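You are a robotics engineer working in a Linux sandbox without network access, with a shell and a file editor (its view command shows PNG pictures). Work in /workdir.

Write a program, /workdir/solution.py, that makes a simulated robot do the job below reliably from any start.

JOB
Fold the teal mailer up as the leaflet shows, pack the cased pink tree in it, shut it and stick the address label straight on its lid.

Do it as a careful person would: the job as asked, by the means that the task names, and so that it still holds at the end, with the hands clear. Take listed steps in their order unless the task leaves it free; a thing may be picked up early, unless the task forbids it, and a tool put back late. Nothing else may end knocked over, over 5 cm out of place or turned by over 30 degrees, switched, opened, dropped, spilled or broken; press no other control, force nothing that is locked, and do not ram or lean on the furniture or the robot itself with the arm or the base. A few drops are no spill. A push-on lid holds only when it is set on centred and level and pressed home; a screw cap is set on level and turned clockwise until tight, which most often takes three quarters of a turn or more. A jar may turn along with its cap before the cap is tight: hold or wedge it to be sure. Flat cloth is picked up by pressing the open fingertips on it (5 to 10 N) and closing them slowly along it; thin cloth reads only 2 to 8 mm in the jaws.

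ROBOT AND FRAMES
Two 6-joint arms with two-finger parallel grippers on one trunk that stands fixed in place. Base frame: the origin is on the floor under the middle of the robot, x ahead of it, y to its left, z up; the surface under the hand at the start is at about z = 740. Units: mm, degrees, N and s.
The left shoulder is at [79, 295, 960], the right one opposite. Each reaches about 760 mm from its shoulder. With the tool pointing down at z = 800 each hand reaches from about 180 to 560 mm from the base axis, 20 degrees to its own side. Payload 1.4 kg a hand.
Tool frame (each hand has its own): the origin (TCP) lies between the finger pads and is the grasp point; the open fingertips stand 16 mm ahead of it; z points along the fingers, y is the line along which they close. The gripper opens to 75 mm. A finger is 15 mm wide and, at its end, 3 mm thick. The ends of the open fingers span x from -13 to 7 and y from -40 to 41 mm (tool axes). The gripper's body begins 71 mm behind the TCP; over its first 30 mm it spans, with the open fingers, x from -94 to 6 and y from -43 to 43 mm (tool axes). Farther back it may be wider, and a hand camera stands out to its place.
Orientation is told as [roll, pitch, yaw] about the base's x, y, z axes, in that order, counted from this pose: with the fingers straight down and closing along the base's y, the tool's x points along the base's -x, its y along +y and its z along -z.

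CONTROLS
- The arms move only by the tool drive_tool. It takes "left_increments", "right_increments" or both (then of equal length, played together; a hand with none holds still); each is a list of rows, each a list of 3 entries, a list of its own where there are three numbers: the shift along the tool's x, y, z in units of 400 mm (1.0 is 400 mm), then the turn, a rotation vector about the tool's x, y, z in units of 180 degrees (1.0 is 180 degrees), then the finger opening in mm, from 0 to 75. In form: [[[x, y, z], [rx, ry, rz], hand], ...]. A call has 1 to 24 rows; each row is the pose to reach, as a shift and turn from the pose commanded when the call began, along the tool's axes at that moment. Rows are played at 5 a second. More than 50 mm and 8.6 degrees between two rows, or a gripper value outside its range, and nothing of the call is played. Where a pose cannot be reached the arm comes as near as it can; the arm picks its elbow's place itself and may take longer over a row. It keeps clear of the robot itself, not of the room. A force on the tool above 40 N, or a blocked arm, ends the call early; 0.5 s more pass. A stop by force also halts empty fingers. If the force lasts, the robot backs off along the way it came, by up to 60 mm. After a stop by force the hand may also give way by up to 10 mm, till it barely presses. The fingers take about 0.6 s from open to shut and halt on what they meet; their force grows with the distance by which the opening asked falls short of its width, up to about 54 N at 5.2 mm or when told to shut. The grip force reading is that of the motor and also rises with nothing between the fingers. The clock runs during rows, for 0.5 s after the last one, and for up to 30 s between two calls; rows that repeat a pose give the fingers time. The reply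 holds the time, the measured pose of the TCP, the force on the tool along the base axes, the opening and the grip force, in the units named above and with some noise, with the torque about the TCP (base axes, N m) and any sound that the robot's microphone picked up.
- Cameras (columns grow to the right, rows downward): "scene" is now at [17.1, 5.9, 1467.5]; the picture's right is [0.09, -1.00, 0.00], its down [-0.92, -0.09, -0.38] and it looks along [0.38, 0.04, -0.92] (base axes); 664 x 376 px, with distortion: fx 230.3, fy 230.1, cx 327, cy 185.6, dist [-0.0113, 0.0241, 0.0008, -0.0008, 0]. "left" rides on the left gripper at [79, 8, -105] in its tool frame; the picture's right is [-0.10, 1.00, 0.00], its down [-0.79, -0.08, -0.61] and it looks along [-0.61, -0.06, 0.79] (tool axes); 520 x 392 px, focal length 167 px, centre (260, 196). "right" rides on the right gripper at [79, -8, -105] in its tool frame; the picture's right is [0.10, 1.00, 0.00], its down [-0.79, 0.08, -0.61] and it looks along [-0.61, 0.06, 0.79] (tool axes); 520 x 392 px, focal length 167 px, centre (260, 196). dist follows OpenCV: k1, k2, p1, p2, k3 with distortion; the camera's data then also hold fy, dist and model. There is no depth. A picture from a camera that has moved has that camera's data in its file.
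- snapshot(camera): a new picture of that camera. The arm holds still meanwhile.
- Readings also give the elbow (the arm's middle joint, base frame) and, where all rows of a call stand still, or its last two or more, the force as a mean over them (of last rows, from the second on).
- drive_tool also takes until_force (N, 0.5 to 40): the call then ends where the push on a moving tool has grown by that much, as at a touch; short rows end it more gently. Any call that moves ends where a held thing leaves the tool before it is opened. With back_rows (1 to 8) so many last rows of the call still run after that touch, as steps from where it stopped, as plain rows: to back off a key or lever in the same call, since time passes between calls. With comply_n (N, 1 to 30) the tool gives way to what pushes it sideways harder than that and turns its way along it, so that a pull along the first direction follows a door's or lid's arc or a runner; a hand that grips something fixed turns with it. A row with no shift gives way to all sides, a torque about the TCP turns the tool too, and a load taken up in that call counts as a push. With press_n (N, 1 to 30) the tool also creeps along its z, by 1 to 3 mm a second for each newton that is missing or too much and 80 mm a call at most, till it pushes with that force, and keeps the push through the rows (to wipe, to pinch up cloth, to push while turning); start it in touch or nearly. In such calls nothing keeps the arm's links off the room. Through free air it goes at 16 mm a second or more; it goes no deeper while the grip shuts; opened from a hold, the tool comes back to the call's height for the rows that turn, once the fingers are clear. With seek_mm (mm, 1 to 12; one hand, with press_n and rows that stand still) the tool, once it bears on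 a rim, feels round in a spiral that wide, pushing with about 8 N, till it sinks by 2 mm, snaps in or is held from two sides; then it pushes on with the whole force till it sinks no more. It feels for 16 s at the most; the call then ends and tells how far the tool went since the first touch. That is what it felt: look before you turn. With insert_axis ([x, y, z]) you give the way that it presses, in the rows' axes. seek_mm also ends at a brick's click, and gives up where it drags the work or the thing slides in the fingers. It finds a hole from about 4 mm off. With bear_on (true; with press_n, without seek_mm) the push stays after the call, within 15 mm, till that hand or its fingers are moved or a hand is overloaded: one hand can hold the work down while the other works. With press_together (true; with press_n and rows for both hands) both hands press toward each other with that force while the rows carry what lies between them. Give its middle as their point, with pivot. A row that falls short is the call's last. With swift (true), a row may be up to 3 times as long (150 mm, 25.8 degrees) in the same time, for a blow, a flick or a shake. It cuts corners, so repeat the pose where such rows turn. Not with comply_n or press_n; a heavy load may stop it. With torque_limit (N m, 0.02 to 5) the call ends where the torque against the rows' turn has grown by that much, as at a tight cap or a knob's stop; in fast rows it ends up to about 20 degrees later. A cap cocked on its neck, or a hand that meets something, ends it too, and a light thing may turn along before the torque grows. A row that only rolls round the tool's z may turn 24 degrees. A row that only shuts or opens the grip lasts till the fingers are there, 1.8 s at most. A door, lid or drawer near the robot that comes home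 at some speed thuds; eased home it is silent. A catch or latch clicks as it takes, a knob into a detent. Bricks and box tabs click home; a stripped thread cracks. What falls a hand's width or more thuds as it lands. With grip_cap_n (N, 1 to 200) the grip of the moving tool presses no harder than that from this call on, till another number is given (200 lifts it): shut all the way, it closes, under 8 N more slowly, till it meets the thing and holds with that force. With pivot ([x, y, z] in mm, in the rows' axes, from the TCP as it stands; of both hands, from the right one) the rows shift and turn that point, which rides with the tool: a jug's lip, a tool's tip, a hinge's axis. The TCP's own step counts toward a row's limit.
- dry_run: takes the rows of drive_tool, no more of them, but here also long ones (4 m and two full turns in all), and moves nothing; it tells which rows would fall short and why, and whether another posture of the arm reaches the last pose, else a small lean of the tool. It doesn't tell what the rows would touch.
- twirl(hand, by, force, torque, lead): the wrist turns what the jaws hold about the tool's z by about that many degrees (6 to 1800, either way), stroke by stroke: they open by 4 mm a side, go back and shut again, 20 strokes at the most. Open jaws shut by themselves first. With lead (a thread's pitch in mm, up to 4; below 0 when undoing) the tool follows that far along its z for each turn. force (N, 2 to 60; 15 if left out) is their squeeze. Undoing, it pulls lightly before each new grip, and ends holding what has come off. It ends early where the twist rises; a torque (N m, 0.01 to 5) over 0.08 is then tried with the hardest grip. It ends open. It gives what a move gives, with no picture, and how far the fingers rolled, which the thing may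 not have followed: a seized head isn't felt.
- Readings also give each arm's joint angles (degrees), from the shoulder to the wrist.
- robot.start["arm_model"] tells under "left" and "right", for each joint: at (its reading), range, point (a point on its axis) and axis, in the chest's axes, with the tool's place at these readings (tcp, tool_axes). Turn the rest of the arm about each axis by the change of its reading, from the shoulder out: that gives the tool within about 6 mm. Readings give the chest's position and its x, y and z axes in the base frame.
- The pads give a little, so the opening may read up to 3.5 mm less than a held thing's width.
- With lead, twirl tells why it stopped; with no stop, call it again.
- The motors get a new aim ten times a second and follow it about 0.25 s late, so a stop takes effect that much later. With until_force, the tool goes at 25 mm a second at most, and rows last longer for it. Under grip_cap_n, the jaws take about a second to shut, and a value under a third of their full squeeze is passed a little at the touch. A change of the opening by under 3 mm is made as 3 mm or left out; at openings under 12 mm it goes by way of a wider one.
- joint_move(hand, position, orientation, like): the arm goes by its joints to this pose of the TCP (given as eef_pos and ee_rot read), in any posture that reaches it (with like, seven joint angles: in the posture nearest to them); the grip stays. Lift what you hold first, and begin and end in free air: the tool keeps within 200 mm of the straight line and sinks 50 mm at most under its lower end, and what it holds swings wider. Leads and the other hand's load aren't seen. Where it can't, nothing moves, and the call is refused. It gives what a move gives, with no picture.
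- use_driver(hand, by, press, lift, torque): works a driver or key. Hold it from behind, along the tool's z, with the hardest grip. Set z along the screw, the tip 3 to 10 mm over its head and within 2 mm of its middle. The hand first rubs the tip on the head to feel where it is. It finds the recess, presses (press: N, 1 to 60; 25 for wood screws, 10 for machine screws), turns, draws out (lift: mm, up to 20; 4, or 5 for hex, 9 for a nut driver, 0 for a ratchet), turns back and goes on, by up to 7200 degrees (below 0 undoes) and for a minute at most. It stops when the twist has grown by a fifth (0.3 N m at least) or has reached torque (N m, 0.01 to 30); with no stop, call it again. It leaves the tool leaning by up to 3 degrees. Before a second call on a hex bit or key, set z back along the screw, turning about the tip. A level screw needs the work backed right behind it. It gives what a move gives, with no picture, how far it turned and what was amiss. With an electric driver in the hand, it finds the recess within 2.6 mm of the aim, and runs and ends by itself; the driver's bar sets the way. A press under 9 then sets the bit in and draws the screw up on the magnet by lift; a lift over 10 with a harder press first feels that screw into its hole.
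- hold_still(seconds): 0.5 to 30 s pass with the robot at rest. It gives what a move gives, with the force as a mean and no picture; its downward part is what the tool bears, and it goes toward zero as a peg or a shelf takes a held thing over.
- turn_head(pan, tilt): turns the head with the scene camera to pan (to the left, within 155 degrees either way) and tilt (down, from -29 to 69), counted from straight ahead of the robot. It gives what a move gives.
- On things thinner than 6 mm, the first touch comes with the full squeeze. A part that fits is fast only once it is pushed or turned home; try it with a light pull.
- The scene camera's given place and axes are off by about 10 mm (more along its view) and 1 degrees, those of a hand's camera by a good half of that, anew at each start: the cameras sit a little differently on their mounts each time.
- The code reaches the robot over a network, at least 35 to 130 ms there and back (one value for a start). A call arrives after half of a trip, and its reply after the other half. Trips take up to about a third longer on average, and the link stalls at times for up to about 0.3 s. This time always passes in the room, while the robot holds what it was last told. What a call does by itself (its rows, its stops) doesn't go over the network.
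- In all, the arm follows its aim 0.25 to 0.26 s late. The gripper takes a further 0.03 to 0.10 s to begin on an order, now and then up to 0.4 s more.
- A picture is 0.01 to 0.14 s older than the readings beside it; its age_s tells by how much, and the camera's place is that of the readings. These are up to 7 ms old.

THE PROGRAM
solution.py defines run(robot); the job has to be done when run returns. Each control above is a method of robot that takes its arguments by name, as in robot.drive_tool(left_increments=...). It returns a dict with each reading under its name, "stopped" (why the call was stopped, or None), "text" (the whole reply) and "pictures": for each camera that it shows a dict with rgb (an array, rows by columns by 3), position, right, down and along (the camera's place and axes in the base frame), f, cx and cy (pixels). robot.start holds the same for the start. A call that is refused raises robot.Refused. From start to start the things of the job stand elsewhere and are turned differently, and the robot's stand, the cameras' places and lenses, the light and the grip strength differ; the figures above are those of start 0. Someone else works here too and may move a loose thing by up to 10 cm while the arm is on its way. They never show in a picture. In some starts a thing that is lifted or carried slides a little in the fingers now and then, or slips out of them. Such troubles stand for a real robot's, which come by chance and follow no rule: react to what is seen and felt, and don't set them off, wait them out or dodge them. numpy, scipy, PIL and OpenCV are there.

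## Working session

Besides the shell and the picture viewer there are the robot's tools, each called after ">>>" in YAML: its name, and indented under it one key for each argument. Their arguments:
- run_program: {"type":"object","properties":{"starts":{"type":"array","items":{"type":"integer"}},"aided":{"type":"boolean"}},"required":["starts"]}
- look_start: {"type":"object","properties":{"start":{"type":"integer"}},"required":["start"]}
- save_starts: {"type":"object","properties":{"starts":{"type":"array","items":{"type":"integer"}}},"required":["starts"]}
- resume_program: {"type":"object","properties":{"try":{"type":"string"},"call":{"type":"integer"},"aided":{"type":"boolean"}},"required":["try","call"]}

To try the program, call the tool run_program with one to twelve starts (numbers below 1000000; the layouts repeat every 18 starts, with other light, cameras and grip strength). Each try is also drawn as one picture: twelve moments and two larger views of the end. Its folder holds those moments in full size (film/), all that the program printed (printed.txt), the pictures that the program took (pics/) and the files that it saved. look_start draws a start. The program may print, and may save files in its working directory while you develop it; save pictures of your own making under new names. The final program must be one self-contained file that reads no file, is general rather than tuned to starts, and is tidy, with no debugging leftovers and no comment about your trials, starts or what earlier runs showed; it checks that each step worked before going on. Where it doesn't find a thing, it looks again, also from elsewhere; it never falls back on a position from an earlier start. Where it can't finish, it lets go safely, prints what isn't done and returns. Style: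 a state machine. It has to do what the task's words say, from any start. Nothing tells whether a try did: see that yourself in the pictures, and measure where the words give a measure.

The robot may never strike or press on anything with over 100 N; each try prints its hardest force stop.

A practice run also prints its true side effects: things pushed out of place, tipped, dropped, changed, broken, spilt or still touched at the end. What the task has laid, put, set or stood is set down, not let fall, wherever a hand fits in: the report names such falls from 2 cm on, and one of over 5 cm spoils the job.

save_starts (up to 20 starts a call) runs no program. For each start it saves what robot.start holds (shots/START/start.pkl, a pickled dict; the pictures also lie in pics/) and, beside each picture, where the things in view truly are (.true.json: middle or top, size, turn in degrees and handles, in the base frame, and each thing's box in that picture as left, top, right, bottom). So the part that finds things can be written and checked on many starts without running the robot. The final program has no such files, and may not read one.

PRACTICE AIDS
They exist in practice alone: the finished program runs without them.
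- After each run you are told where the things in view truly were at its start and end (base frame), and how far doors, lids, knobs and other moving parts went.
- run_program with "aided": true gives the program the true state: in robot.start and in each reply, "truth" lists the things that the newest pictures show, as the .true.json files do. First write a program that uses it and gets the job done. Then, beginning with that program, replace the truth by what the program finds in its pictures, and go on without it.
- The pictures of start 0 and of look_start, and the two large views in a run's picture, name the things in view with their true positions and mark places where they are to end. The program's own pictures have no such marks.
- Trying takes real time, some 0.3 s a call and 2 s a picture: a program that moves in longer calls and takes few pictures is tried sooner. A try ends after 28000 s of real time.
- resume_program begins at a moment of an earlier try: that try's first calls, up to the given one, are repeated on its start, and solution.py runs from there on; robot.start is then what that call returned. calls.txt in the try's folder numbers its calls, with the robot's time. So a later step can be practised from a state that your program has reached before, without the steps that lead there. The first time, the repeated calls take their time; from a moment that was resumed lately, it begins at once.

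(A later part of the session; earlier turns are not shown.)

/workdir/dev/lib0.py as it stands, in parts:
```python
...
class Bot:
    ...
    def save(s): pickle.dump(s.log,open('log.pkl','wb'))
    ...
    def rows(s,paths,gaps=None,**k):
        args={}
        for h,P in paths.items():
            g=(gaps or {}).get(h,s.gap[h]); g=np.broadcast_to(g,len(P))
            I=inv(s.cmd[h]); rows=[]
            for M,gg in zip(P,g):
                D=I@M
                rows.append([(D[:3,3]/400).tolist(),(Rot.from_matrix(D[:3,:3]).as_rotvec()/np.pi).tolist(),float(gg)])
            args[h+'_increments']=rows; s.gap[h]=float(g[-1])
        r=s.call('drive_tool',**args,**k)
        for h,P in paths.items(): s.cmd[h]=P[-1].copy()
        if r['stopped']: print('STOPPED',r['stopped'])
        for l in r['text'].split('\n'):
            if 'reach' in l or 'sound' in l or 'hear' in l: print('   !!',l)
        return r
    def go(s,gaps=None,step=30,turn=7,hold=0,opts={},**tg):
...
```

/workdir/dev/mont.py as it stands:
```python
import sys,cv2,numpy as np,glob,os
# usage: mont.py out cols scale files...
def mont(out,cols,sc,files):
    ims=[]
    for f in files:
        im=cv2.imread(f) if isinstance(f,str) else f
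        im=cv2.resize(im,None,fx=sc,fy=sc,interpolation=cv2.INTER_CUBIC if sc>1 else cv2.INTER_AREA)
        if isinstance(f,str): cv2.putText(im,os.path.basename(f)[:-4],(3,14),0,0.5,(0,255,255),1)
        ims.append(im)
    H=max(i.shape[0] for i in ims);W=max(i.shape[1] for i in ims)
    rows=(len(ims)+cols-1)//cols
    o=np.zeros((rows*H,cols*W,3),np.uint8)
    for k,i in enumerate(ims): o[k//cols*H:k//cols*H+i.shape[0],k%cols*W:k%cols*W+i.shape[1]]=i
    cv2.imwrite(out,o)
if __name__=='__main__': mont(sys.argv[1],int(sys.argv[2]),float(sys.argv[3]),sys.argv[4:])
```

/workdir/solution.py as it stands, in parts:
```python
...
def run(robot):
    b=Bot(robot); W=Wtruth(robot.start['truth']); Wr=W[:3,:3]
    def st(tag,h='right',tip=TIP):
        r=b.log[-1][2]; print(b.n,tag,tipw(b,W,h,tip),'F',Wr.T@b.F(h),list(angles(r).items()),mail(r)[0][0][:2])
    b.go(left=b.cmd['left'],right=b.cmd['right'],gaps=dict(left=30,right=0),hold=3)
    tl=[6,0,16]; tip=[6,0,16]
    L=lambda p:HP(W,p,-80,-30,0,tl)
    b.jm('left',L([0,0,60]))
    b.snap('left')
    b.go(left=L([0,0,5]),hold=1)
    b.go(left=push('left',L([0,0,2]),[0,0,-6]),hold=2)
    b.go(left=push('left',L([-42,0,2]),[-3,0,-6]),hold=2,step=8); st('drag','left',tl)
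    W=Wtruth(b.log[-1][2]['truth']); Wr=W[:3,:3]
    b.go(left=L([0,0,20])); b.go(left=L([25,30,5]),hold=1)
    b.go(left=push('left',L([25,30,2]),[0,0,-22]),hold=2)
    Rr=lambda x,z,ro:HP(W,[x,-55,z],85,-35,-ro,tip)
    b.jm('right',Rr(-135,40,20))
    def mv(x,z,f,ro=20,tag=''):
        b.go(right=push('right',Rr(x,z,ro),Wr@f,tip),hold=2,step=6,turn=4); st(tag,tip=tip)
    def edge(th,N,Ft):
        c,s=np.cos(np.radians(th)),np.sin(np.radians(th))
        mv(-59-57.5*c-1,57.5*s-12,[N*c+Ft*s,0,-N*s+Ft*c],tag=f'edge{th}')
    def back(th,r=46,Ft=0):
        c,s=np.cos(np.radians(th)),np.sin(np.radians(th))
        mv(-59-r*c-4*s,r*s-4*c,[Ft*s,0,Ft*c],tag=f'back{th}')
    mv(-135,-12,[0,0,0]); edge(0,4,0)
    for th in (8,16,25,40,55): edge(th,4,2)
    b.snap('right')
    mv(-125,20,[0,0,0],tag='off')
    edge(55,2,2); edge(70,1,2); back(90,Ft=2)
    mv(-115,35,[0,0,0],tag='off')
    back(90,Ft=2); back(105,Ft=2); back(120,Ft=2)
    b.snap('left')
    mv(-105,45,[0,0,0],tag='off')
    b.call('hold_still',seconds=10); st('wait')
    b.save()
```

>>> run_program:
  starts: [8]
  aided: true

```text
start 8: the program ran to its end; ended at 57 s after 29 calls; force stops 0; side effects: post box is still touched; picture: runs/015_start8/film.png
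truly, at the start (base frame, mm): teal mailer middle [401.0, 14.0, 741.0], turned -96.0 degrees; cased pink tree middle [578.0, 191.0, 760.0], turned 142.0 degrees; teal mailer inside top [405.0, 14.0, 743.0], turned -96.0 degrees; address label middle [566.0, -280.0, 815.0], turned -73.0 degrees; orange carnelian tree middle [371.0, 485.0, 772.0], turned -90.0 degrees; yellow citrine tree middle [406.0, 425.0, 772.0], turned -90.0 degrees; purple amethyst tree middle [451.0, 485.0, 772.0], turned -90.0 degrees; blue sodalite tree middle [486.0, 425.0, 772.0], turned -90.0 degrees; stepped side middle [483.0, 551.0, 850.0], turned -90.0 degrees; stepped side middle [483.0, 599.0, 850.0], turned -90.0 degrees; slotted block middle [484.0, 575.0, 750.0], turned -90.0 degrees; green aventurine tree middle [536.0, 485.0, 772.0], turned -90.0 degrees; new roller middle [531.0, -750.0, 766.0], turned -90.0 degrees; roller cradle middle [531.0, -745.0, 752.0], turned -90.0 degrees; red garnet tree middle [571.0, 425.0, 772.0], turned -90.0 degrees; teal mailer left inner wall middle [421.0, 195.0, 741.0], turned to 0.0 degrees (shut 90.0, open 0.0)
truly, at the end (base frame, mm): teal mailer middle [382.0, 14.0, 741.0], turned -96.0 degrees; cased pink tree middle [578.0, 191.0, 760.0], turned 142.0 degrees; teal mailer inside top [386.0, 13.0, 743.0], turned -96.0 degrees; address label middle [566.0, -280.0, 815.0], turned -73.0 degrees; teal mailer back wall middle [469.0, 4.0, 741.0], turned to 0.0 degrees (shut 90.0, open 0.0); teal mailer left outer wall middle [394.0, 131.0, 741.0], turned to 0.0 degrees (shut 90.0, open 0.0); teal mailer right front ear middle [284.0, -87.0, 742.0], turned to 0.0 degrees (shut 90.0, open 0.0); teal mailer left back ear middle [480.0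, 115.0, 742.0], turned to 0.0 degrees (shut 90.0, open 0.0); teal mailer front wall middle [295.0, 23.0, 742.0], turned to 0.0 degrees (shut 90.0, open 0.0); teal mailer left wall top middle [398.0, 163.0, 742.0], turned to -0.0 degrees (shut 90.0, open 0.0); teal mailer left front ear middle [307.0, 133.0, 742.0], turned to 0.0 degrees (shut 90.0, open 0.0); teal mailer right outer wall middle [369.0, -103.0, 742.0], turned to 0.0 degrees (shut 90.0, open 0.0); teal mailer left inner wall middle [401.0, 194.0, 742.0], turned to -0.0 degrees (shut 90.0, open 0.0); teal mailer lid middle [555.0, -5.0, 741.0], turned to -0.0 degrees (shut 90.0, open 0.0); teal mailer right wall top middle [366.0, -135.0, 742.0], turned to -0.0 degrees (shut 90.0, open 0.0); teal mailer right back ear middle [456.0, -106.0, 742.0], turned to 0.0 degrees (shut 90.0, open 0.0)
truly, parts that move: teal mailer left inner wall turns from 90 (shut) to 0 (open) degrees: 0 at the start, 0 to 0 on the way, -0 at the end; teal mailer front wall turns from 90 (shut) to 0 (open) degrees: 0 at the start, 0 to 0 on the way, 0 at the end; teal mailer back wall turns from 90 (shut) to 0 (open) degrees: -0 at the start, -0 to -0 on the way, 0 at the end; teal mailer left outer wall turns from 90 (shut) to 0 (open) degrees: -0 at the start, -0 to -0 on the way, 0 at the end; teal mailer right outer wall turns from 90 (shut) to 0 (open) degrees: -0 at the start, -0 to -0 on the way, 0 at the end; teal mailer left front ear turns from 90 (shut) to 0 (open) degrees: -0 at the start, -0 to -0 on the way, 0 at the end; teal mailer right front ear turns from 90 (shut) to 0 (open) degrees: -0 at the start, -0 to -0 on the way, 0 at the end; teal mailer left back ear turns from 90 (shut) to 0 (open) degrees: 0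 at the start, 0 to 0 on the way, 0 at the end
6 drag [-32.   -4.5   2.2] F [4.5 0.  5.2] [] [383.0, 13.0]
   !! right hand out of reach, approached as far as the arm can: row 5 (row 5: the arm would meet the robot's body; short by 4.0 mm and 0.0 degrees)
11  [-134.5  -53.9   16.2] F [-0.2 -1.2  0.4] [] [382.0, 14.0]
12 edge0 [-103.1  -53.7   22.7] F [-0.9 -0.7  0.2] [] [382.0, 14.0]
13 edge8 [-99.7 -50.   33.5] F [-0.5  0.  -2.7] [] [382.0, 14.0]
14 edge16 [-98.3 -51.1  41. ] F [-0.3  1.1 -2. ] [] [382.0, 14.0]
15 edge25 [-96.5 -53.6  47.6] F [-0.9 -0.6 -2.1] [] [382.0, 14.0]
16 edge40 [-91.1 -57.3  56.2] F [-0.2  0.  -2.2] [] [382.0, 14.0]
17 edge55 [-83.8 -60.6  60.8] F [-0.4  0.5 -2. ] [] [382.0, 14.0]
19 off [-124.3  -55.    47.1] F [0.5 0.2 1. ] [] [382.0, 14.0]
20 edge55 [-84.8 -57.7  63.9] F [-1.1 -0.4 -1.4] [] [382.0, 14.0]
21 edge70 [-72.2 -57.   70.9] F [-0.9 -0.4 -1.1] [] [382.0, 14.0]
22 back90 [-54.3 -54.8  78.8] F [-1.7 -1.   0.4] [] [382.0, 14.0]
23 off [-114.1  -55.7   61.4] F [1.  1.4 0. ] [] [382.0, 14.0]
24 back90 [-54.8 -53.2  78.7] F [-1.6 -1.6  0.2] [] [382.0, 14.0]
25 back105 [-43.9 -55.4  75.6] F [-1.8 -1.5  1. ] [] [382.0, 14.0]
26 back120 [-34.8 -57.4  70.6] F [-1.8 -1.   0.4] [] [382.0, 14.0]
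28 off [-105.   -54.6   71.8] F [ 1.8  1.8 -0.7] [] [382.0, 14.0]
29 wait [-105.9  -49.7   75. ] F [ 0.9  0.9 -0.6] [] [382.0, 14.0]
```

```bash
cd /workdir; sed -i 's/L(\[-42,0,2\])/L([-50,0,2])/; s/L=lambda p:HP(W,p,-80,-30,0,tl)/L=lambda p:HP(W,p,-70,-35,0,tl)/' solution.py; python3 - <<'EOF'
import re
s=open('/workdir/dev/lib0.py').read()
s=s.replace("            if 'reach' in l or 'sound' in l or 'hear' in l: print('   !!',l)","            if 'reach' in l or 'sound' in l or 'hear' in l: print('   !!',l)\n            if 'out of reach' in l: s.save(); raise RuntimeError('short')")
open('/workdir/dev/lib0.py','w').write(s)
EOF
```

```text
(no output)
```

>>> run_program:
  starts: [6]
  aided: true

```text
start 6: the program ran to its end; ended at 61 s after 29 calls; force stops 0; side effects: post box is still touched; picture: runs/016_start6/film.png
truly, at the start (base frame, mm): teal mailer middle [447.0, -77.0, 741.0], turned -94.0 degrees; cased pink tree middle [443.0, 235.0, 760.0], turned 163.0 degrees; teal mailer inside top [451.0, -77.0, 743.0], turned -94.0 degrees; address label middle [593.0, -402.0, 815.0], turned -106.0 degrees; orange carnelian tree middle [421.0, 385.0, 772.0], turned -90.0 degrees; purple amethyst tree middle [501.0, 385.0, 772.0], turned -90.0 degrees; stepped side middle [533.0, 499.0, 850.0], turned -90.0 degrees; stepped side middle [533.0, 451.0, 850.0], turned -90.0 degrees; yellow citrine tree middle [456.0, 325.0, 772.0], turned -90.0 degrees; slotted block middle [534.0, 475.0, 750.0], turned -90.0 degrees; blue sodalite tree middle [536.0, 325.0, 772.0], turned -90.0 degrees; green aventurine tree middle [586.0, 385.0, 772.0], turned -90.0 degrees; walnut stand base middle [533.0, 650.0, 749.0], turned -90.0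 degrees; red garnet tree middle [621.0, 325.0, 772.0], turned -90.0 degrees; teal mailer right inner wall middle [434.0, -258.0, 741.0], turned to 0.0 degrees (shut 90.0, open 0.0); teal mailer right front ear middle [352.0, -181.0, 741.0], turned to -0.0 degrees (shut 90.0, open 0.0)
truly, at the end (base frame, mm): teal mailer middle [422.0, -79.0, 741.0], turned -93.0 degrees; cased pink tree middle [443.0, 235.0, 760.0], turned 163.0 degrees; teal mailer inside top [426.0, -79.0, 743.0], turned -93.0 degrees; address label middle [593.0, -402.0, 815.0], turned -106.0 degrees; teal mailer back wall middle [510.0, -83.0, 741.0], turned to 0.0 degrees (shut 90.0, open 0.0); teal mailer right front ear middle [330.0, -186.0, 742.0], turned to 0.0 degrees (shut 90.0, open 0.0); teal mailer front wall middle [334.0, -75.0, 742.0], turned to 0.1 degrees (shut 90.0, open 0.0); teal mailer left outer wall middle [428.0, 38.0, 742.0], turned to 0.0 degrees (shut 90.0, open 0.0); teal mailer left back ear middle [514.0, 28.0, 742.0], turned to 0.0 degrees (shut 90.0, open 0.0); teal mailer left wall top middle [429.0, 71.0, 742.0], turned to -0.0 degrees (shut 90.0, open 0.0); teal mailer right outer wall middle [416.0, -197.0, 742.0], turned to 0.0 degrees (shut 90.0, open 0.0); teal mailer left front ear middle [341.0, 36.0, 742.0], turned to 0.0 degrees (shut 90.0, open 0.0); teal mailer lid middle [596.0, -87.0, 741.0], turned to -0.0 degrees (shut 90.0, open 0.0); teal mailer left inner wall middle [431.0, 102.0, 742.0], turned to -0.0 degrees (shut 90.0, open 0.0); teal mailer right back ear middle [503.0, -194.0, 742.0], turned to 0.0 degrees (shut 90.0, open 0.0); teal mailer left lid wing middle [602.0, 11.0, 742.0], turned to 0.0 degrees (shut 90.0, open 0.0)
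truly, parts that move: teal mailer right inner wall turns from 90 (shut) to 0 (open) degrees: 0 at the start, 0 to 0 on the way, -0 at the end; teal mailer right front ear turns from 90 (shut) to 0 (open) degrees: -0 at the start, -0 to -0 on the way, 0 at the end; teal mailer front wall turns from 90 (shut) to 0 (open) degrees: 0 at the start, 0 to 10.6 on the way, 0.1 at the end; teal mailer back wall turns from 90 (shut) to 0 (open) degrees: -0 at the start, -0 to -0 on the way, 0 at the end; teal mailer right outer wall turns from 90 (shut) to 0 (open) degrees: -0 at the start, -0 to -0 on the way, 0 at the end; teal mailer left outer wall turns from 90 (shut) to 0 (open) degrees: -0 at the start, -0 to -0 on the way, 0 at the end; teal mailer right back ear turns from 90 (shut) to 0 (open) degrees: 0 at the start, 0 to 0 on the way, 0 at the end; teal mailer left front ear turns from 90 (shut) to 0 (open) degrees: -0 at the start, -0 to -0 on the way, 0 at the end
6 drag [-37.   -5.9   4.3] F [ 3.9 -0.4  5.2] [] [422.0, -78.0]
11  [-135.1  -55.9  -10.3] F [0.6 0.3 1.3] [] [420.0, -77.0]
12 edge0 [-117.1  -54.4   -9.8] F [-5.  -0.7  4.4] [] [420.0, -77.0]
13 edge8 [-116.2  -54.5   -3.6] F [-2.4  0.3 -4.5] [('front wall', 5.8)] [420.0, -77.0]
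14 edge16 [-115.5  -55.5    1.7] F [-3.   1.3 -5.7] [('front wall', 10.0)] [420.0, -78.0]
15 edge25 [-114.8  -57.3    7.2] F [-3.1  1.2 -4.8] [('front wall', 10.6)] [421.0, -78.0]
16 edge40 [-91.4 -53.7  30.6] F [-0.9  0.8 -2.1] [] [422.0, -79.0]
17 edge55 [-82.3 -57.8  40.1] F [-0.6  0.8 -2. ] [] [422.0, -79.0]
19 off [-124.8  -56.    20.5] F [ 0.6 -0.3  1.7] [] [422.0, -79.0]
20 edge55 [-82.4 -55.3  40.2] F [-1.5 -0.1 -0.8] [] [422.0, -79.0]
21 edge70 [-69.4 -54.1  47.4] F [-1.4  0.4 -0.5] [] [422.0, -79.0]
22 back90 [-52.7 -53.4  52.8] F [-2.6 -0.7  0.6] [] [422.0, -79.0]
23 off [-115.   -55.2   33.5] F [ 0.9  0.5 -1.5] [] [422.0, -79.0]
24 back90 [-54.1 -53.1  51.7] F [-2.2 -0.8  0.7] [] [422.0, -79.0]
25 back105 [-42.7 -53.9  50.2] F [-2.  -0.5  0.6] [] [422.0, -79.0]
26 back120 [-33.8 -55.6  44. ] F [-1.8 -0.3  1.2] [] [422.0, -79.0]
28 off [-105.5  -54.1   43.5] F [ 1.5  0.6 -0.8] [] [422.0, -79.0]
29 wait [-106.3  -49.1   46.6] F [ 1.   0.2 -0.5] [] [422.0, -79.0]
```

```bash
cd /workdir; sed -i 's/edge(0,4,0)/edge(0,8,0)/; s/edge(th,4,2)/edge(th,8,4)/; s/(8,16,25,40,55)/(8,16,24,32,42,55)/; s/edge(55,2,2); edge(70,1,2)/edge(55,4,3); edge(70,2,3)/; s/Ft=2/Ft=3/g; s/\[0,0,-22\]/[0,0,-28]/' solution.py
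```

```text
(no output)
```

>>> run_program:
  starts: [6]
  aided: true

```text
start 6: the program ran to its end; ended at 63 s after 30 calls; force stops 0; side effects: post box is still touched; picture: runs/017_start6/film.png
truly, at the start (base frame, mm): teal mailer middle [447.0, -77.0, 741.0], turned -94.0 degrees; cased pink tree middle [443.0, 235.0, 760.0], turned 163.0 degrees; teal mailer inside top [451.0, -77.0, 743.0], turned -94.0 degrees; address label middle [593.0, -402.0, 815.0], turned -106.0 degrees; orange carnelian tree middle [421.0, 385.0, 772.0], turned -90.0 degrees; purple amethyst tree middle [501.0, 385.0, 772.0], turned -90.0 degrees; stepped side middle [533.0, 499.0, 850.0], turned -90.0 degrees; stepped side middle [533.0, 451.0, 850.0], turned -90.0 degrees; yellow citrine tree middle [456.0, 325.0, 772.0], turned -90.0 degrees; slotted block middle [534.0, 475.0, 750.0], turned -90.0 degrees; blue sodalite tree middle [536.0, 325.0, 772.0], turned -90.0 degrees; green aventurine tree middle [586.0, 385.0, 772.0], turned -90.0 degrees; walnut stand base middle [533.0, 650.0, 749.0], turned -90.0 degrees; red garnet tree middle [621.0, 325.0, 772.0], turned -90.0 degrees; teal mailer right inner wall middle [434.0, -258.0, 741.0], turned to 0.0 degrees (shut 90.0, open 0.0); teal mailer right front ear middle [352.0, -181.0, 741.0], turned to -0.0 degrees (shut 90.0, open 0.0)
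truly, at the end (base frame, mm): teal mailer middle [426.0, -79.0, 741.0], turned -91.0 degrees; cased pink tree middle [443.0, 235.0, 760.0], turned 163.0 degrees; teal mailer inside top [430.0, -79.0, 743.0], turned -91.0 degrees; address label middle [593.0, -402.0, 815.0], turned -106.0 degrees; teal mailer back wall middle [515.0, -81.0, 742.0], turned to 0.0 degrees (shut 90.0, open 0.0); teal mailer right front ear middle [338.0, -189.0, 746.0], turned to 0.0 degrees (shut 90.0, open 0.0); teal mailer front wall middle [339.0, -78.0, 746.0], turned to 8.9 degrees (shut 90.0, open 0.0); teal mailer left outer wall middle [428.0, 38.0, 742.0], turned to 0.0 degrees (shut 90.0, open 0.0); teal mailer left back ear middle [515.0, 30.0, 742.0], turned to 0.0 degrees (shut 90.0, open 0.0); teal mailer left wall top middle [429.0, 71.0, 742.0], turned to -0.0 degrees (shut 90.0, open 0.0); teal mailer left front ear middle [342.0, 33.0, 746.0], turned to 0.0 degrees (shut 90.0, open 0.0); teal mailer right outer wall middle [424.0, -197.0, 742.0], turned to 0.0 degrees (shut 90.0, open 0.0); teal mailer lid middle [601.0, -82.0, 742.0], turned to -0.0 degrees (shut 90.0, open 0.0); teal mailer right back ear middle [511.0, -192.0, 742.0], turned to 0.1 degrees (shut 90.0, open 0.0); teal mailer left inner wall middle [430.0, 102.0, 742.0], turned to -0.0 degrees (shut 90.0, open 0.0); teal mailer left lid wing middle [604.0, 16.0, 742.0], turned to 0.0 degrees (shut 90.0, open 0.0)
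truly, parts that move: teal mailer right inner wall turns from 90 (shut) to 0 (open) degrees: 0 at the start, 0 to 0 on the way, -0 at the end; teal mailer right front ear turns from 90 (shut) to 0 (open) degrees: -0 at the start, -0 to -0 on the way, 0 at the end; teal mailer front wall turns from 90 (shut) to 0 (open) degrees: 0 at the start, 0 to 25.4 on the way, 8.9 at the end; teal mailer back wall turns from 90 (shut) to 0 (open) degrees: -0 at the start, -0 to -0 on the way, 0 at the end; teal mailer right outer wall turns from 90 (shut) to 0 (open) degrees: -0 at the start, -0 to 0.1 on the way, 0 at the end; teal mailer left outer wall turns from 90 (shut) to 0 (open) degrees: -0 at the start, -0 to 0.1 on the way, 0 at the end; teal mailer right back ear turns from 90 (shut) to 0 (open) degrees: 0 at the start, 0 to 0.1 on the way, 0.1 at the end; teal mailer left front ear turns from 90 (shut) to 0 (open) degrees: -0 at the start, -0 to -0 on the way, 0 at the end
6 drag [-37.3  -6.2   4.4] F [ 4.1 -0.9  5.6] [] [422.0, -77.0]
11  [-135.4  -55.6  -10.8] F [ 0.2 -0.1  1.3] [] [420.0, -76.0]
12 edge0 [-115.9  -54.6   -8.1] F [-9.7 -2.4  5.6] [] [420.0, -76.0]
13 edge8 [-112.   -56.9   -3.1] F [-5.6 -0.5 -2.2] [('front wall', 4.2)] [422.0, -76.0]
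14 edge16 [-109.5  -58.7    3.7] F [-4.1  0.3 -4.2] [('front wall', 10.4)] [423.0, -77.0]
15 edge24 [-106.4  -61.1    8.9] F [-3.4 -0.4 -6. ] [('front wall', 14.7)] [424.0, -78.0]
16 edge32 [-104.4  -61.7   15.3] F [-3.9  0.6 -4. ] [('front wall', 21.4)] [424.0, -78.0]
17 edge42 [-101.3  -64.4   22.4] F [-2.7  0.9 -5.9] [('front wall', 25.4)] [425.0, -79.0]
18 edge55 [-101.6  -68.2   23.6] F [-3.7  0.6 -3.6] [('front wall', 21.6)] [426.0, -79.0]
20 off [-124.3  -55.1   20.3] F [ 0.2 -0.5  0.6] [('front wall', 8.9)] [426.0, -79.0]
21 edge55 [-76.8 -56.2  43.2] F [-1.3  0.1 -0.4] [('front wall', 8.9)] [426.0, -79.0]
22 edge70 [-65.8 -55.   49.3] F [-1.6 -0.3 -0.1] [('front wall', 8.9)] [426.0, -79.0]
23 back90 [-48.6 -52.8  56.7] F [-1.3 -0.4 -0.5] [('front wall', 8.9)] [426.0, -79.0]
24 off [-114.6  -54.4   34.5] F [ 1.5  0.9 -1. ] [('front wall', 8.9)] [426.0, -79.0]
25 back90 [-49.6 -53.8  54.9] F [-2.2 -0.6  0.9] [('front wall', 8.9)] [426.0, -79.0]
26 back105 [-40.2 -54.4  51.8] F [-1.8 -0.8  0.6] [('front wall', 8.9)] [426.0, -79.0]
27 back120 [-31.7 -56.5  44.5] F [-2.3 -0.7  1. ] [('front wall', 8.9)] [426.0, -79.0]
29 off [-105.7  -55.3   43.8] F [ 0.7 -0.7 -0.4] [('front wall', 8.9)] [426.0, -79.0]
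30 wait [-106.4  -50.1   47.2] F [ 0.2 -0.5 -0.1] [('front wall', 8.9)] [426.0, -79.0]
```

```bash
cd /workdir; ls; ls dev runs | head -80; cat solution.py; cat dev/lib0.py
```

```text
dev
pics
runs
shots
solution.py
start0
w
dev:
__pycache__
kin.py
lib0.py
model.py
mont.py
show.sh
vis0.py

runs:
002_start14
003_start8
004_start8
005_start8
006_start8
007_start8
008_start8
009_start8
010_start8
011_start8
012_start8
013_start8
014_start8
015_start8
016_start6
017_start6
import sys; sys.path.insert(0,'/workdir/dev')
from lib0 import *
from model import *
def run(robot):
    b=Bot(robot); W=Wtruth(robot.start['truth']); Wr=W[:3,:3]
    def st(tag,h='right',tip=TIP):
        r=b.log[-1][2]; print(b.n,tag,tipw(b,W,h,tip),'F',Wr.T@b.F(h),list(angles(r).items()),mail(r)[0][0][:2])
    b.go(left=b.cmd['left'],right=b.cmd['right'],gaps=dict(left=30,right=0),hold=3)
    tl=[6,0,16]; tip=[6,0,16]
    L=lambda p:HP(W,p,-70,-35,0,tl)
    b.jm('left',L([0,0,60]))
    b.snap('left')
    b.go(left=L([0,0,5]),hold=1)
    b.go(left=push('left',L([0,0,2]),[0,0,-6]),hold=2)
    b.go(left=push('left',L([-50,0,2]),[-3,0,-6]),hold=2,step=8); st('drag','left',tl)
    W=Wtruth(b.log[-1][2]['truth']); Wr=W[:3,:3]
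    b.go(left=L([0,0,20])); b.go(left=L([25,30,5]),hold=1)
    b.go(left=push('left',L([25,30,2]),[0,0,-28]),hold=2)
    Rr=lambda x,z,ro:HP(W,[x,-55,z],85,-35,-ro,tip)
    b.jm('right',Rr(-135,40,20))
    def mv(x,z,f,ro=20,tag=''):
        b.go(right=push('right',Rr(x,z,ro),Wr@f,tip),hold=2,step=6,turn=4); st(tag,tip=tip)
    def edge(th,N,Ft):
        c,s=np.cos(np.radians(th)),np.sin(np.radians(th))
        mv(-59-57.5*c-1,57.5*s-12,[N*c+Ft*s,0,-N*s+Ft*c],tag=f'edge{th}')
    def back(th,r=46,Ft=0):
        c,s=np.cos(np.radians(th)),np.sin(np.radians(th))
        mv(-59-r*c-4*s,r*s-4*c,[Ft*s,0,Ft*c],tag=f'back{th}')
    mv(-135,-12,[0,0,0]); edge(0,8,0)
    for th in (8,16,24,32,42,55): edge(th,8,4)
    b.snap('right')
    mv(-125,20,[0,0,0],tag='off')
    edge(55,4,3); edge(70,2,3); back(90,Ft=3)
    mv(-115,35,[0,0,0],tag='off')
    back(90,Ft=3); back(105,Ft=3); back(120,Ft=3)
    b.snap('left')
    mv(-105,45,[0,0,0],tag='off')
    b.call('hold_still',seconds=10); st('wait')
    b.save()
import numpy as np, pickle, cv2
from kin import *
np.set_printoptions(precision=1,suppress=True,linewidth=200)
class Bot:
    def __init__(s,robot):
        s.r=robot; s.last=robot.start; s.n=0; s.log=[]
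        s.cmd={h:s.meas(h) for h in SG}; s.gap={h:min(75,max(0,s.last[h+'_finger_gap'])) for h in SG}
    def meas(s,h): return T(rot(s.last[h+'_ee_rot']),s.last[h+'_eef_pos'])
    def q(s,h): return np.delete(s.last[h+'_joint angles'],2)
    def F(s,h): return np.array(s.last.get(h+'_mean force',s.last[h+'_ft_force']))
    def call(s,name,**k):
        r=getattr(s.r,name)(**k); s.n+=1
        if 'time_s' in r: s.last=r
        s.log.append((name,k,{a:b for a,b in r.items()}, {h:s.cmd[h].copy() for h in SG}))
        return r
    def save(s): pickle.dump(s.log,open('log.pkl','wb'))
    def jm(s,h,M):
        q=ik(h,M)
        r=s.call('joint_move',hand=h,position=M[:3,3].tolist(),orientation=rpy(M[:3,:3]).tolist(),like=np.insert(q,2,0).tolist()); s.cmd[h]=M.copy(); return r
    def snap(s,c):
        r=s.call('snapshot',camera=c); return r['pictures'][c]
    def rows(s,paths,gaps=None,**k):
        args={}
        for h,P in paths.items():
            g=(gaps or {}).get(h,s.gap[h]); g=np.broadcast_to(g,len(P))
            I=inv(s.cmd[h]); rows=[]
            for M,gg in zip(P,g):
                D=I@M
                rows.append([(D[:3,3]/400).tolist(),(Rot.from_matrix(D[:3,:3]).as_rotvec()/np.pi).tolist(),float(gg)])
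            args[h+'_increments']=rows; s.gap[h]=float(g[-1])
        r=s.call('drive_tool',**args,**k)
        for h,P in paths.items(): s.cmd[h]=P[-1].copy()
        if r['stopped']: print('STOPPED',r['stopped'])
        for l in r['text'].split('\n'):
            if 'reach' in l or 'sound' in l or 'hear' in l: print('   !!',l)
            if 'out of reach' in l: s.save(); raise RuntimeError('short')
        return r
    def go(s,gaps=None,step=30,turn=7,hold=0,opts={},**tg):
        n=1
        for h,M in tg.items():
            D=inv(s.cmd[h])@M
            n=max(n,int(np.ceil(np.linalg.norm(D[:3,3])/step)),int(np.ceil(np.degrees(Rot.from_matrix(D[:3,:3]).magnitude())/turn)))
        P={h:[lerp(s.cmd[h],M,(i+1)/n) for i in range(n)]+[M]*hold for h,M in tg.items()}
        for i in range(0,n+hold,24): r=s.rows({h:p[i:i+24] for h,p in P.items()},gaps,**opts)
        return r
    def show(s,h,tag=''):
        M=s.meas(h); print(s.n,tag,h,'pos',M[:3,3],'err',M[:3,3]-s.cmd[h][:3,3],'rot',np.array(s.last[h+'_ee_rot']),'F',s.F(h),'gap',s.last[h+'_finger_gap'],s.last[h+'_grasp_force'])
    def truth(s,r=None): return {t['name'].replace('teal mailer ',''):t for t in (r or s.log[-1][2]).get('truth',[])}
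def lerp(A,B,t):
    w=Rot.from_matrix(A[:3,:3].T@B[:3,:3]).as_rotvec()
    return T(A[:3,:3]@Rot.from_rotvec(w*t).as_matrix(),A[:3,3]*(1-t)+B[:3,3]*t)
def P(p,e): return T(rot(e),p)
TIP=np.array([0,0,16.])
def TP(W,p,e,tip=TIP): return W@T(rot(e),p)@T(None,-np.asarray(tip,float))
def Wtruth(tr):
    m=[t for t in tr if t['name']=='teal mailer'][0]
    return T(Rz(m['yaw']+90),(m['centre'][0],m['centre'][1],740))
def angles(r):
    return {t['name'][12:].replace('right','R').replace('left','L'):t['now'] for t in r.get('truth',[]) if 'now' in t and abs(t['now'])>0.4}
def mail(r):
    return [(t['centre'],t['yaw'],t['tilt']) for t in r.get('truth',[]) if t['name']=='teal mailer']
def tipw(b,W,h,tip=TIP): return app(inv(W)@b.meas(h),tip)
KP=np.array([75,70,80,22,17,12.])
def push(h,M,f,tip=TIP):
    "command that makes the tool at M exert f (base axes, N) at tip"
    q=ik(h,M); return fk(h,q+np.degrees(jac(h,q,tip)[:3].T@np.asarray(f,float)/KP))
def HP(W,p,yaw,pitch,roll=0,tip=TIP): return W@T(Rz(yaw)@Rx(roll)@Ry(pitch)@R0,p)@T(None,-np.asarray(tip,float))
```

```bash
cd /workdir; cat dev/kin.py dev/model.py dev/vis0.py; cat dev/show.sh
```

```text
import numpy as np
from scipy.spatial.transform import Rotation as Rot
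R0=np.diag([-1.,1,-1])
def rot(rpy): return Rot.from_euler('xyz',rpy,degrees=True).as_matrix()@R0
def rpy(R): return Rot.from_matrix(R@R0).as_euler('xyz',degrees=True)
def rv(v): return Rot.from_rotvec(np.radians(v)).as_matrix()
def Rx(a): return rv([a,0,0])
def Ry(a): return rv([0,a,0])
def Rz(a): return rv([0,0,a])
def T(R=None,p=(0,0,0)):
    M=np.eye(4); M[:3,3]=p
    if R is not None: M[:3,:3]=R
    return M
def inv(M): return T(M[:3,:3].T,-M[:3,:3].T@M[:3,3])
def app(M,P): return np.asarray(P,float)@M[:3,:3].T+M[:3,3]
def unit(v): v=np.asarray(v,float); return v/np.linalg.norm(v)
SG={'left':1,'right':-1}
LO=np.array([-148,-88,2,-88,2,-118.]);HI=np.array([173,118,175,88,178,118.])
def frames(h,q):
    s=SG[h]
    A=T(Rz(-s*q[0]),(60,300*s,960))@T(Ry(q[1]),(20,0,0))
    B=A@T(Ry(q[2]-90),(0,0,264))
    C=B@T(Ry(q[3]-90),(245,0,60))
    D=C@T(Rx(s*(q[4]-90)),(0,0,-74))
    E=D@T(Rz(s*q[5]))@T(R0,(-44,0,-166.3))
    return A,B,C,D,E
def fk(h,q): return frames(h,q)[-1]
L2=np.hypot(245,60);A2=np.degrees(np.arctan2(60,245))
def ik(h,M):
    s=SG[h]
    W=app(M,(-44,0,-166.3))-(60,300*s,960)
    a=np.degrees(np.arctan2(W[1],W[0]))
    Rl=Rz(-a)@M[:3,:3]@R0
    p,r,y=Rot.from_matrix(Rl).as_euler('YXZ',degrees=True)
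    c=np.array([np.hypot(W[0],W[1])-20+74*np.sin(np.radians(p)),W[2]+74*np.cos(np.radians(p))])
    d=np.linalg.norm(c)
    k=(264**2+d*d-L2**2)/(2*264*d)
    if abs(k)>1: return None
    q2=np.degrees(np.arctan2(c[0],c[1])-np.arccos(k))
    e=c-264*np.array([np.sin(np.radians(q2)),np.cos(np.radians(q2))])
    f=A2-np.degrees(np.arctan2(e[1],e[0]))
    return np.array([-s*a,q2,f-q2+90,p-f+90,90+s*r,s*y])
def margin(h,M):
    q=ik(h,M)
    return -99 if q is None else min((q-LO).min(),(HI-q).min())
if __name__=='__main__':
    import pickle
    for i in range(4):
        d=pickle.load(open(f'../shots/{i}/start.pkl','rb'))
        for h in SG:
            q=np.delete(d[h+'_joint angles'],2); M=fk(h,q)
            print(M[:3,3].round(1),d[h+'_eef_pos'],rpy(M[:3,:3]).round(1),d[h+'_ee_rot'],(ik(h,M)-q).round(3))
def jac(h,q,tip=(0,0,0)):
    "6x6: metres and radians of the point per radian"
    M=fk(h,q); p=app(M,tip); J=np.zeros((6,6))
    for i in range(6):
        d=np.zeros(6); d[i]=1e-3; N=fk(h,q+d)
        J[:3,i]=(app(N,tip)-p)/1000/np.radians(1e-3); J[3:,i]=Rot.from_matrix(N[:3,:3]@M[:3,:3].T).as_rotvec()/np.radians(1e-3)
    return J
"""Mailer frame: X towards the lid, Y left, Z up, origin on the table under the base's middle."""
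import numpy as np, cv2
from scipy.spatial import ConvexHull
from kin import *
TH=2.6
def mirror(p): return [(x,-y) for x,y in p]
def sym(p): return p+mirror(p)[::-1]
def arc(cx,cy,r,a0,a1,n): return [(cx+r*np.cos(a),cy+r*np.sin(a)) for a in np.radians(np.linspace(a0,a1,n))]
def panels():
    D={}
    D['base']=(None,None,None,sym([(-59,88),(59,88)]))
    D['front']=('base',(-59,0),(0,1),sym(arc(-116.5,0,10,0,90,5)+[(-116.5,85),(-59,85)]))
    D['back']=('base',(59,0),(0,-1),sym([(59,85),(117,85)]))
    D['lid']=('back',(117,0),(0,-1),sym([(117,77),(231.5,77)]))
    D['tuck']=('lid',(231.5,0),(0,-1),sym([(231.5,73)]+arc(267,58,15,90,0,5)))
    ear=[(61.5,85),(61.5,137),(98,137),(114.5,113),(114.5,85)]
    for s,n in ((1,'L'),(-1,'R')):
        f=lambda p:[(x,s*y) for x,y in p]
        D['fear'+n]=('front',(0,85*s),(s,0),f([(-x,y) for x,y in ear]))
        D['bear'+n]=('back',(0,85*s),(s,0),f(ear))
        D['outer'+n]=('base',(0,88*s),(s,0),f([(-59,88),(-59,146),(59,146),(59,88)]))
        D['top'+n]=('outer'+n,(0,146*s),(s,0),f([(-59,146),(-59,153),(59,153),(59,146)]))
        D['inner'+n]=('top'+n,(0,153*s),(s,0),f([(-55,153),(-52,208.5),(52,208.5),(55,153)]))
        D['wing'+n]=('lid',(0,77*s),(s,0),f([(120,77),(127,92),(141,108),(158,119),(178,125),(210,125),(226,77)]))
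    return D
PAN=panels()
def place(ang,hz=TH/2,PAN=PAN):
    out={}
    for n,(par,pv,ax,poly) in PAN.items():
        if par is None: out[n]=np.eye(4); continue
        c=np.array([*pv,hz]); R=rv(np.array([*ax,0.])*ang.get(n,0))
        out[n]=out[par]@T(R,c-R@c)
    return out
def prism(poly,z0,z1): return np.array([(x,y,z) for z in (z0,z1) for x,y in poly],float)
def box(x,y,z): return np.array([(a,b,c) for a in x for b in y for c in z],float)
def cyl(p,q,r,n=10):
    p,q=np.array(p,float),np.array(q,float); a=unit(q-p); u=unit(np.cross(a,[.3,.5,.81])); v=np.cross(a,u)
    return np.array([c+r*(np.cos(t)*u+np.sin(t)*v) for c in (p,q) for t in np.arange(n)*2*np.pi/n])
class Part:
    def __init__(s,V,step=5):
        s.V=V; h=ConvexHull(V); s.E=np.unique(h.equations.round(5),axis=0); s.tri=h.simplices; s.nrm=h.equations[:,:3]
        pts=[V]
        for t in h.simplices:
            a,b,c=V[t]; n=int(max(np.linalg.norm(a-b),np.linalg.norm(b-c),np.linalg.norm(a-c))/step)+1
            pts.append(np.array([a+(b-a)*i/n+(c-a)*j/n for i in range(n+1) for j in range(n+1-i)]))
        P=np.vstack(pts); _,k=np.unique(np.round(P/(step*.7)),axis=0,return_index=True); s.P=np.vstack([V,P[k]])
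        s.c=V.mean(0); s.r=np.linalg.norm(V-s.c,axis=1).max()
    def sdf(s,X): return (X@s.E[:,:3].T+s.E[:,3]).max(1)
def finger(s):
    sec=[(16,-5,2.6),(-10,-29,7),(-33,-50,18),(-50,-94,24),(-60,-94,24)]
    return [Part(np.array([(x,s*y,z) for z,x0,t in sec[i:i+k] for x in (6,x0) for y in (0,t)],float),3 if i==0 else 5) for i,k in ((0,2),(1,2),(2,3))]
FING={1:finger(1),-1:finger(-1)}
BODY={'body':Part(box((-94,6),(-44,44),(-80,-60))),'crank':Part(box((-94,-70),(-18,18),(-101,-80))),'motor':Part(cyl((-44,0,-80),(-44,0,-195),30),8)}
CAMP={h:{'stalk':Part(box((-15,80),(8*s-8,8*s+5) if s>0 else (8*s-5,8*s+8),(-119,-108))),'cam':Part(box((70,102),(8*s-15,8*s+15),(-130,-98)))} for h,s in SG.items()}
WRIST={'j6':Part(cyl((35,0,-74),(92,0,-74),31),8),'j5':Part(box((-30,40),(-35,35),(-45,30)),10)}
FORE=Part(cyl((0,0,55),(215,0,60),36),14); UPPER=Part(cyl((0,0,0),(0,0,264),42),14)
def hand(h,M,gap,arm=True):
    out=[(f'f{"+" if s>0 else "-"}{i}',p,M@T(None,(0,s*gap/2,0))) for s in (1,-1) for i,p in enumerate(FING[s])]
    out+=[(n,p,M) for n,p in {**BODY,**CAMP[h]}.items()]
    q=ik(h,M) if arm else None
    if q is not None:
        A,B,C,D,E=frames(h,q); out+=[(n,p,C) for n,p in WRIST.items()]+[('fore',FORE,B),('upper',UPPER,A)]
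    return out
MP={n:Part(prism(v[3],0,TH),4) for n,v in PAN.items()}
def mailer(W,ang): return [(n,MP[n],W@M) for n,M in place(ang).items()]
def dist(A,B,lim=25,skip=lambda a,b:False):
    out=[]
    for na,pa,Ma in A:
        for nb,pb,Mb in B:
            if skip(na,nb) or np.linalg.norm(app(Ma,pa.c)-app(Mb,pb.c))>pa.r+pb.r+lim: continue
            D=inv(Mb)@Ma
            d=min(pb.sdf(app(D,pa.P)).min(),pa.sdf(app(inv(D),pb.P)).min())
            if d<lim: out.append((round(float(d),1),na,nb))
    return sorted(out)
def low(A): return min((round(float(app(M,p.V)[:,2].min()-740),1),n) for n,p,M in A)
def look(eye,at,f=900,size=(600,500)):
    a=unit(np.array(at,float)-eye); r=unit(np.cross(a,[0,0,1.])) if abs(a[2])<.999 else np.array([0,-1.,0])
    return dict(position=np.array(eye,float),right=r,down=np.cross(a,r),along=a,f=f,cx=size[0]/2,cy=size[1]/2,size=size)
def render(groups,p):
    C=inv(T(np.c_[p['right'],p['down'],p['along']],p['position'])); w,h=p['size']
    im=np.full((h,w,3),225,np.uint8); zb=np.zeros((h,w))
    for parts,col in groups:
        for n,pt,M in parts:
            D=C@M; V=app(D,pt.V)
            if V[:,2].min()<5: continue
            U=V[:,:2]/V[:,2:]*p['f']+[p['cx'],p['cy']]
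            for t,nr in zip(pt.tri,pt.nrm@D[:3,:3].T):
                d=nr@V[t[0]]
                if d>=0: continue
                x0,y0=np.clip(U[t].min(0).astype(int),0,[w,h]);x1,y1=np.clip(U[t].max(0).astype(int)+2,0,[w,h])
                if x1<=x0 or y1<=y0: continue
                m=np.zeros((y1-y0,x1-x0),np.uint8); cv2.fillConvexPoly(m,((U[t]-[x0,y0])*16).astype(np.int32),1,8,4)
                X,Y=np.meshgrid((np.arange(x0,x1)-p['cx'])/p['f'],(np.arange(y0,y1)-p['cy'])/p['f'])
                iz=np.clip((nr[0]*X+nr[1]*Y+nr[2])/d,1/V[t,2].max(),1/V[t,2].min())
                k=(m>0)&(iz>zb[y0:y1,x0:x1]); zb[y0:y1,x0:x1][k]=iz[k]
                im[y0:y1,x0:x1][k]=np.array(col)*(.55+.45*abs(nr@unit([.4,-.6,-.7])))
    return im
def views(W,ang,hands,eyes=((-600,0,500),(0,-750,150),(0,0,900)),f=1100,size=(520,440)):
    G=[(mailer(W,ang),(170,190,40))]+[(hand(h,M,g),(120,120,200) if h=='left' else (200,130,110)) for h,(M,g) in hands.items()]
    return np.hstack([render(G,look(app(W,e),app(W,(20,0,70)),f,size)) for e in eyes])
def report(W,ang,hands,lim=6):
    H={h:hand(h,M,g) for h,(M,g) in hands.items()}; m=mailer(W,ang); s=''
    for h in H: s+=f' {h[0]}: lim {margin(h,hands[h][0]):.0f} low {low(H[h])} {dist(H[h],m,lim)[:3]}'
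    if len(H)==2: s+=f' hh {dist(H["left"],H["right"],25)[:2]}'
    return s
import numpy as np,cv2,pickle
from kin import *
def cam(p): return T(np.c_[p['right'],p['down'],p['along']],p['position'])
def Kof(p): return np.array([[p['f'],0,p['cx']],[0,p.get('fy',p['f']),p['cy']],[0,0,1.]])
def proj(p,X,C=None):
    C=cam(p) if C is None else C
    Y=app(inv(C),X); u=Y[...,:2]/np.maximum(Y[...,2:],1e-3)
    if 'dist' in p:
        k1,k2,p1,p2,k3=p['dist']; x,y=u[...,0],u[...,1]; r=x*x+y*y; s=1+k1*r+k2*r*r+k3*r**3
        u=np.stack([x*s+2*p1*x*y+p2*(r+2*x*x),y*s+p1*(r+2*y*y)+2*p2*x*y],-1)
    return u*[p['f'],p.get('fy',p['f'])]+[p['cx'],p['cy']]
def rect(p,M,xr,yr,res,C=None):
    x=np.arange(xr[0],xr[1],res);y=np.arange(yr[1],yr[0],-res)
    X,Y=np.meshgrid(x,y); u=proj(p,app(M,np.stack([X,Y,0*X],-1)),C).astype(np.float32)
    return cv2.remap(np.ascontiguousarray(p['rgb'][...,::-1]),u[...,0],u[...,1],cv2.INTER_CUBIC)
def grid(im,xr,yr,res,step=10):
    im=im.copy()
    for x in range(int(np.ceil(xr[0]/step))*step,xr[1],step):
        c=int(round((x-xr[0])/res)); 
        if c<im.shape[1]: im[::2 if x%(5*step)==0 else 6,c]=(0,0,255)
        if x%(5*step)==0: cv2.putText(im,str(x),(c+2,12),0,.45,(0,255,255),1)
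    for y in range(int(np.ceil(yr[0]/step))*step,yr[1],step):
        c=int(round((yr[1]-y)/res))
        if c<im.shape[0]: im[c,::2 if y%(5*step)==0 else 6]=(0,0,255)
        if y%(5*step)==0: cv2.putText(im,str(y),(2,c-2),0,.45,(0,255,255),1)
    return im
def shots(run):
    "list of (call number, camera, picture, last readings, truth)"
    L=pickle.load(open(f'/workdir/runs/{run}/log.pkl','rb')); out=[]; last=None
    for i,(n,k,r,c) in enumerate(L):
        if 'time_s' in r: last=r
        for cn,p in r.get('pictures',{}).items(): out.append((i+1,cn,p,last,r.get('truth')))
    return out
def tool(r,h): return T(rot(r[h+'_ee_rot']),r[h+'_eef_pos'])
#!/bin/bash
R=$(ls -d /workdir/runs/* | tail -1); cd $R/pics; python3 /workdir/dev/mont.py /workdir/w/a.png ${2:-3} ${3:-1} $(ls *.png | tail -$1)
```

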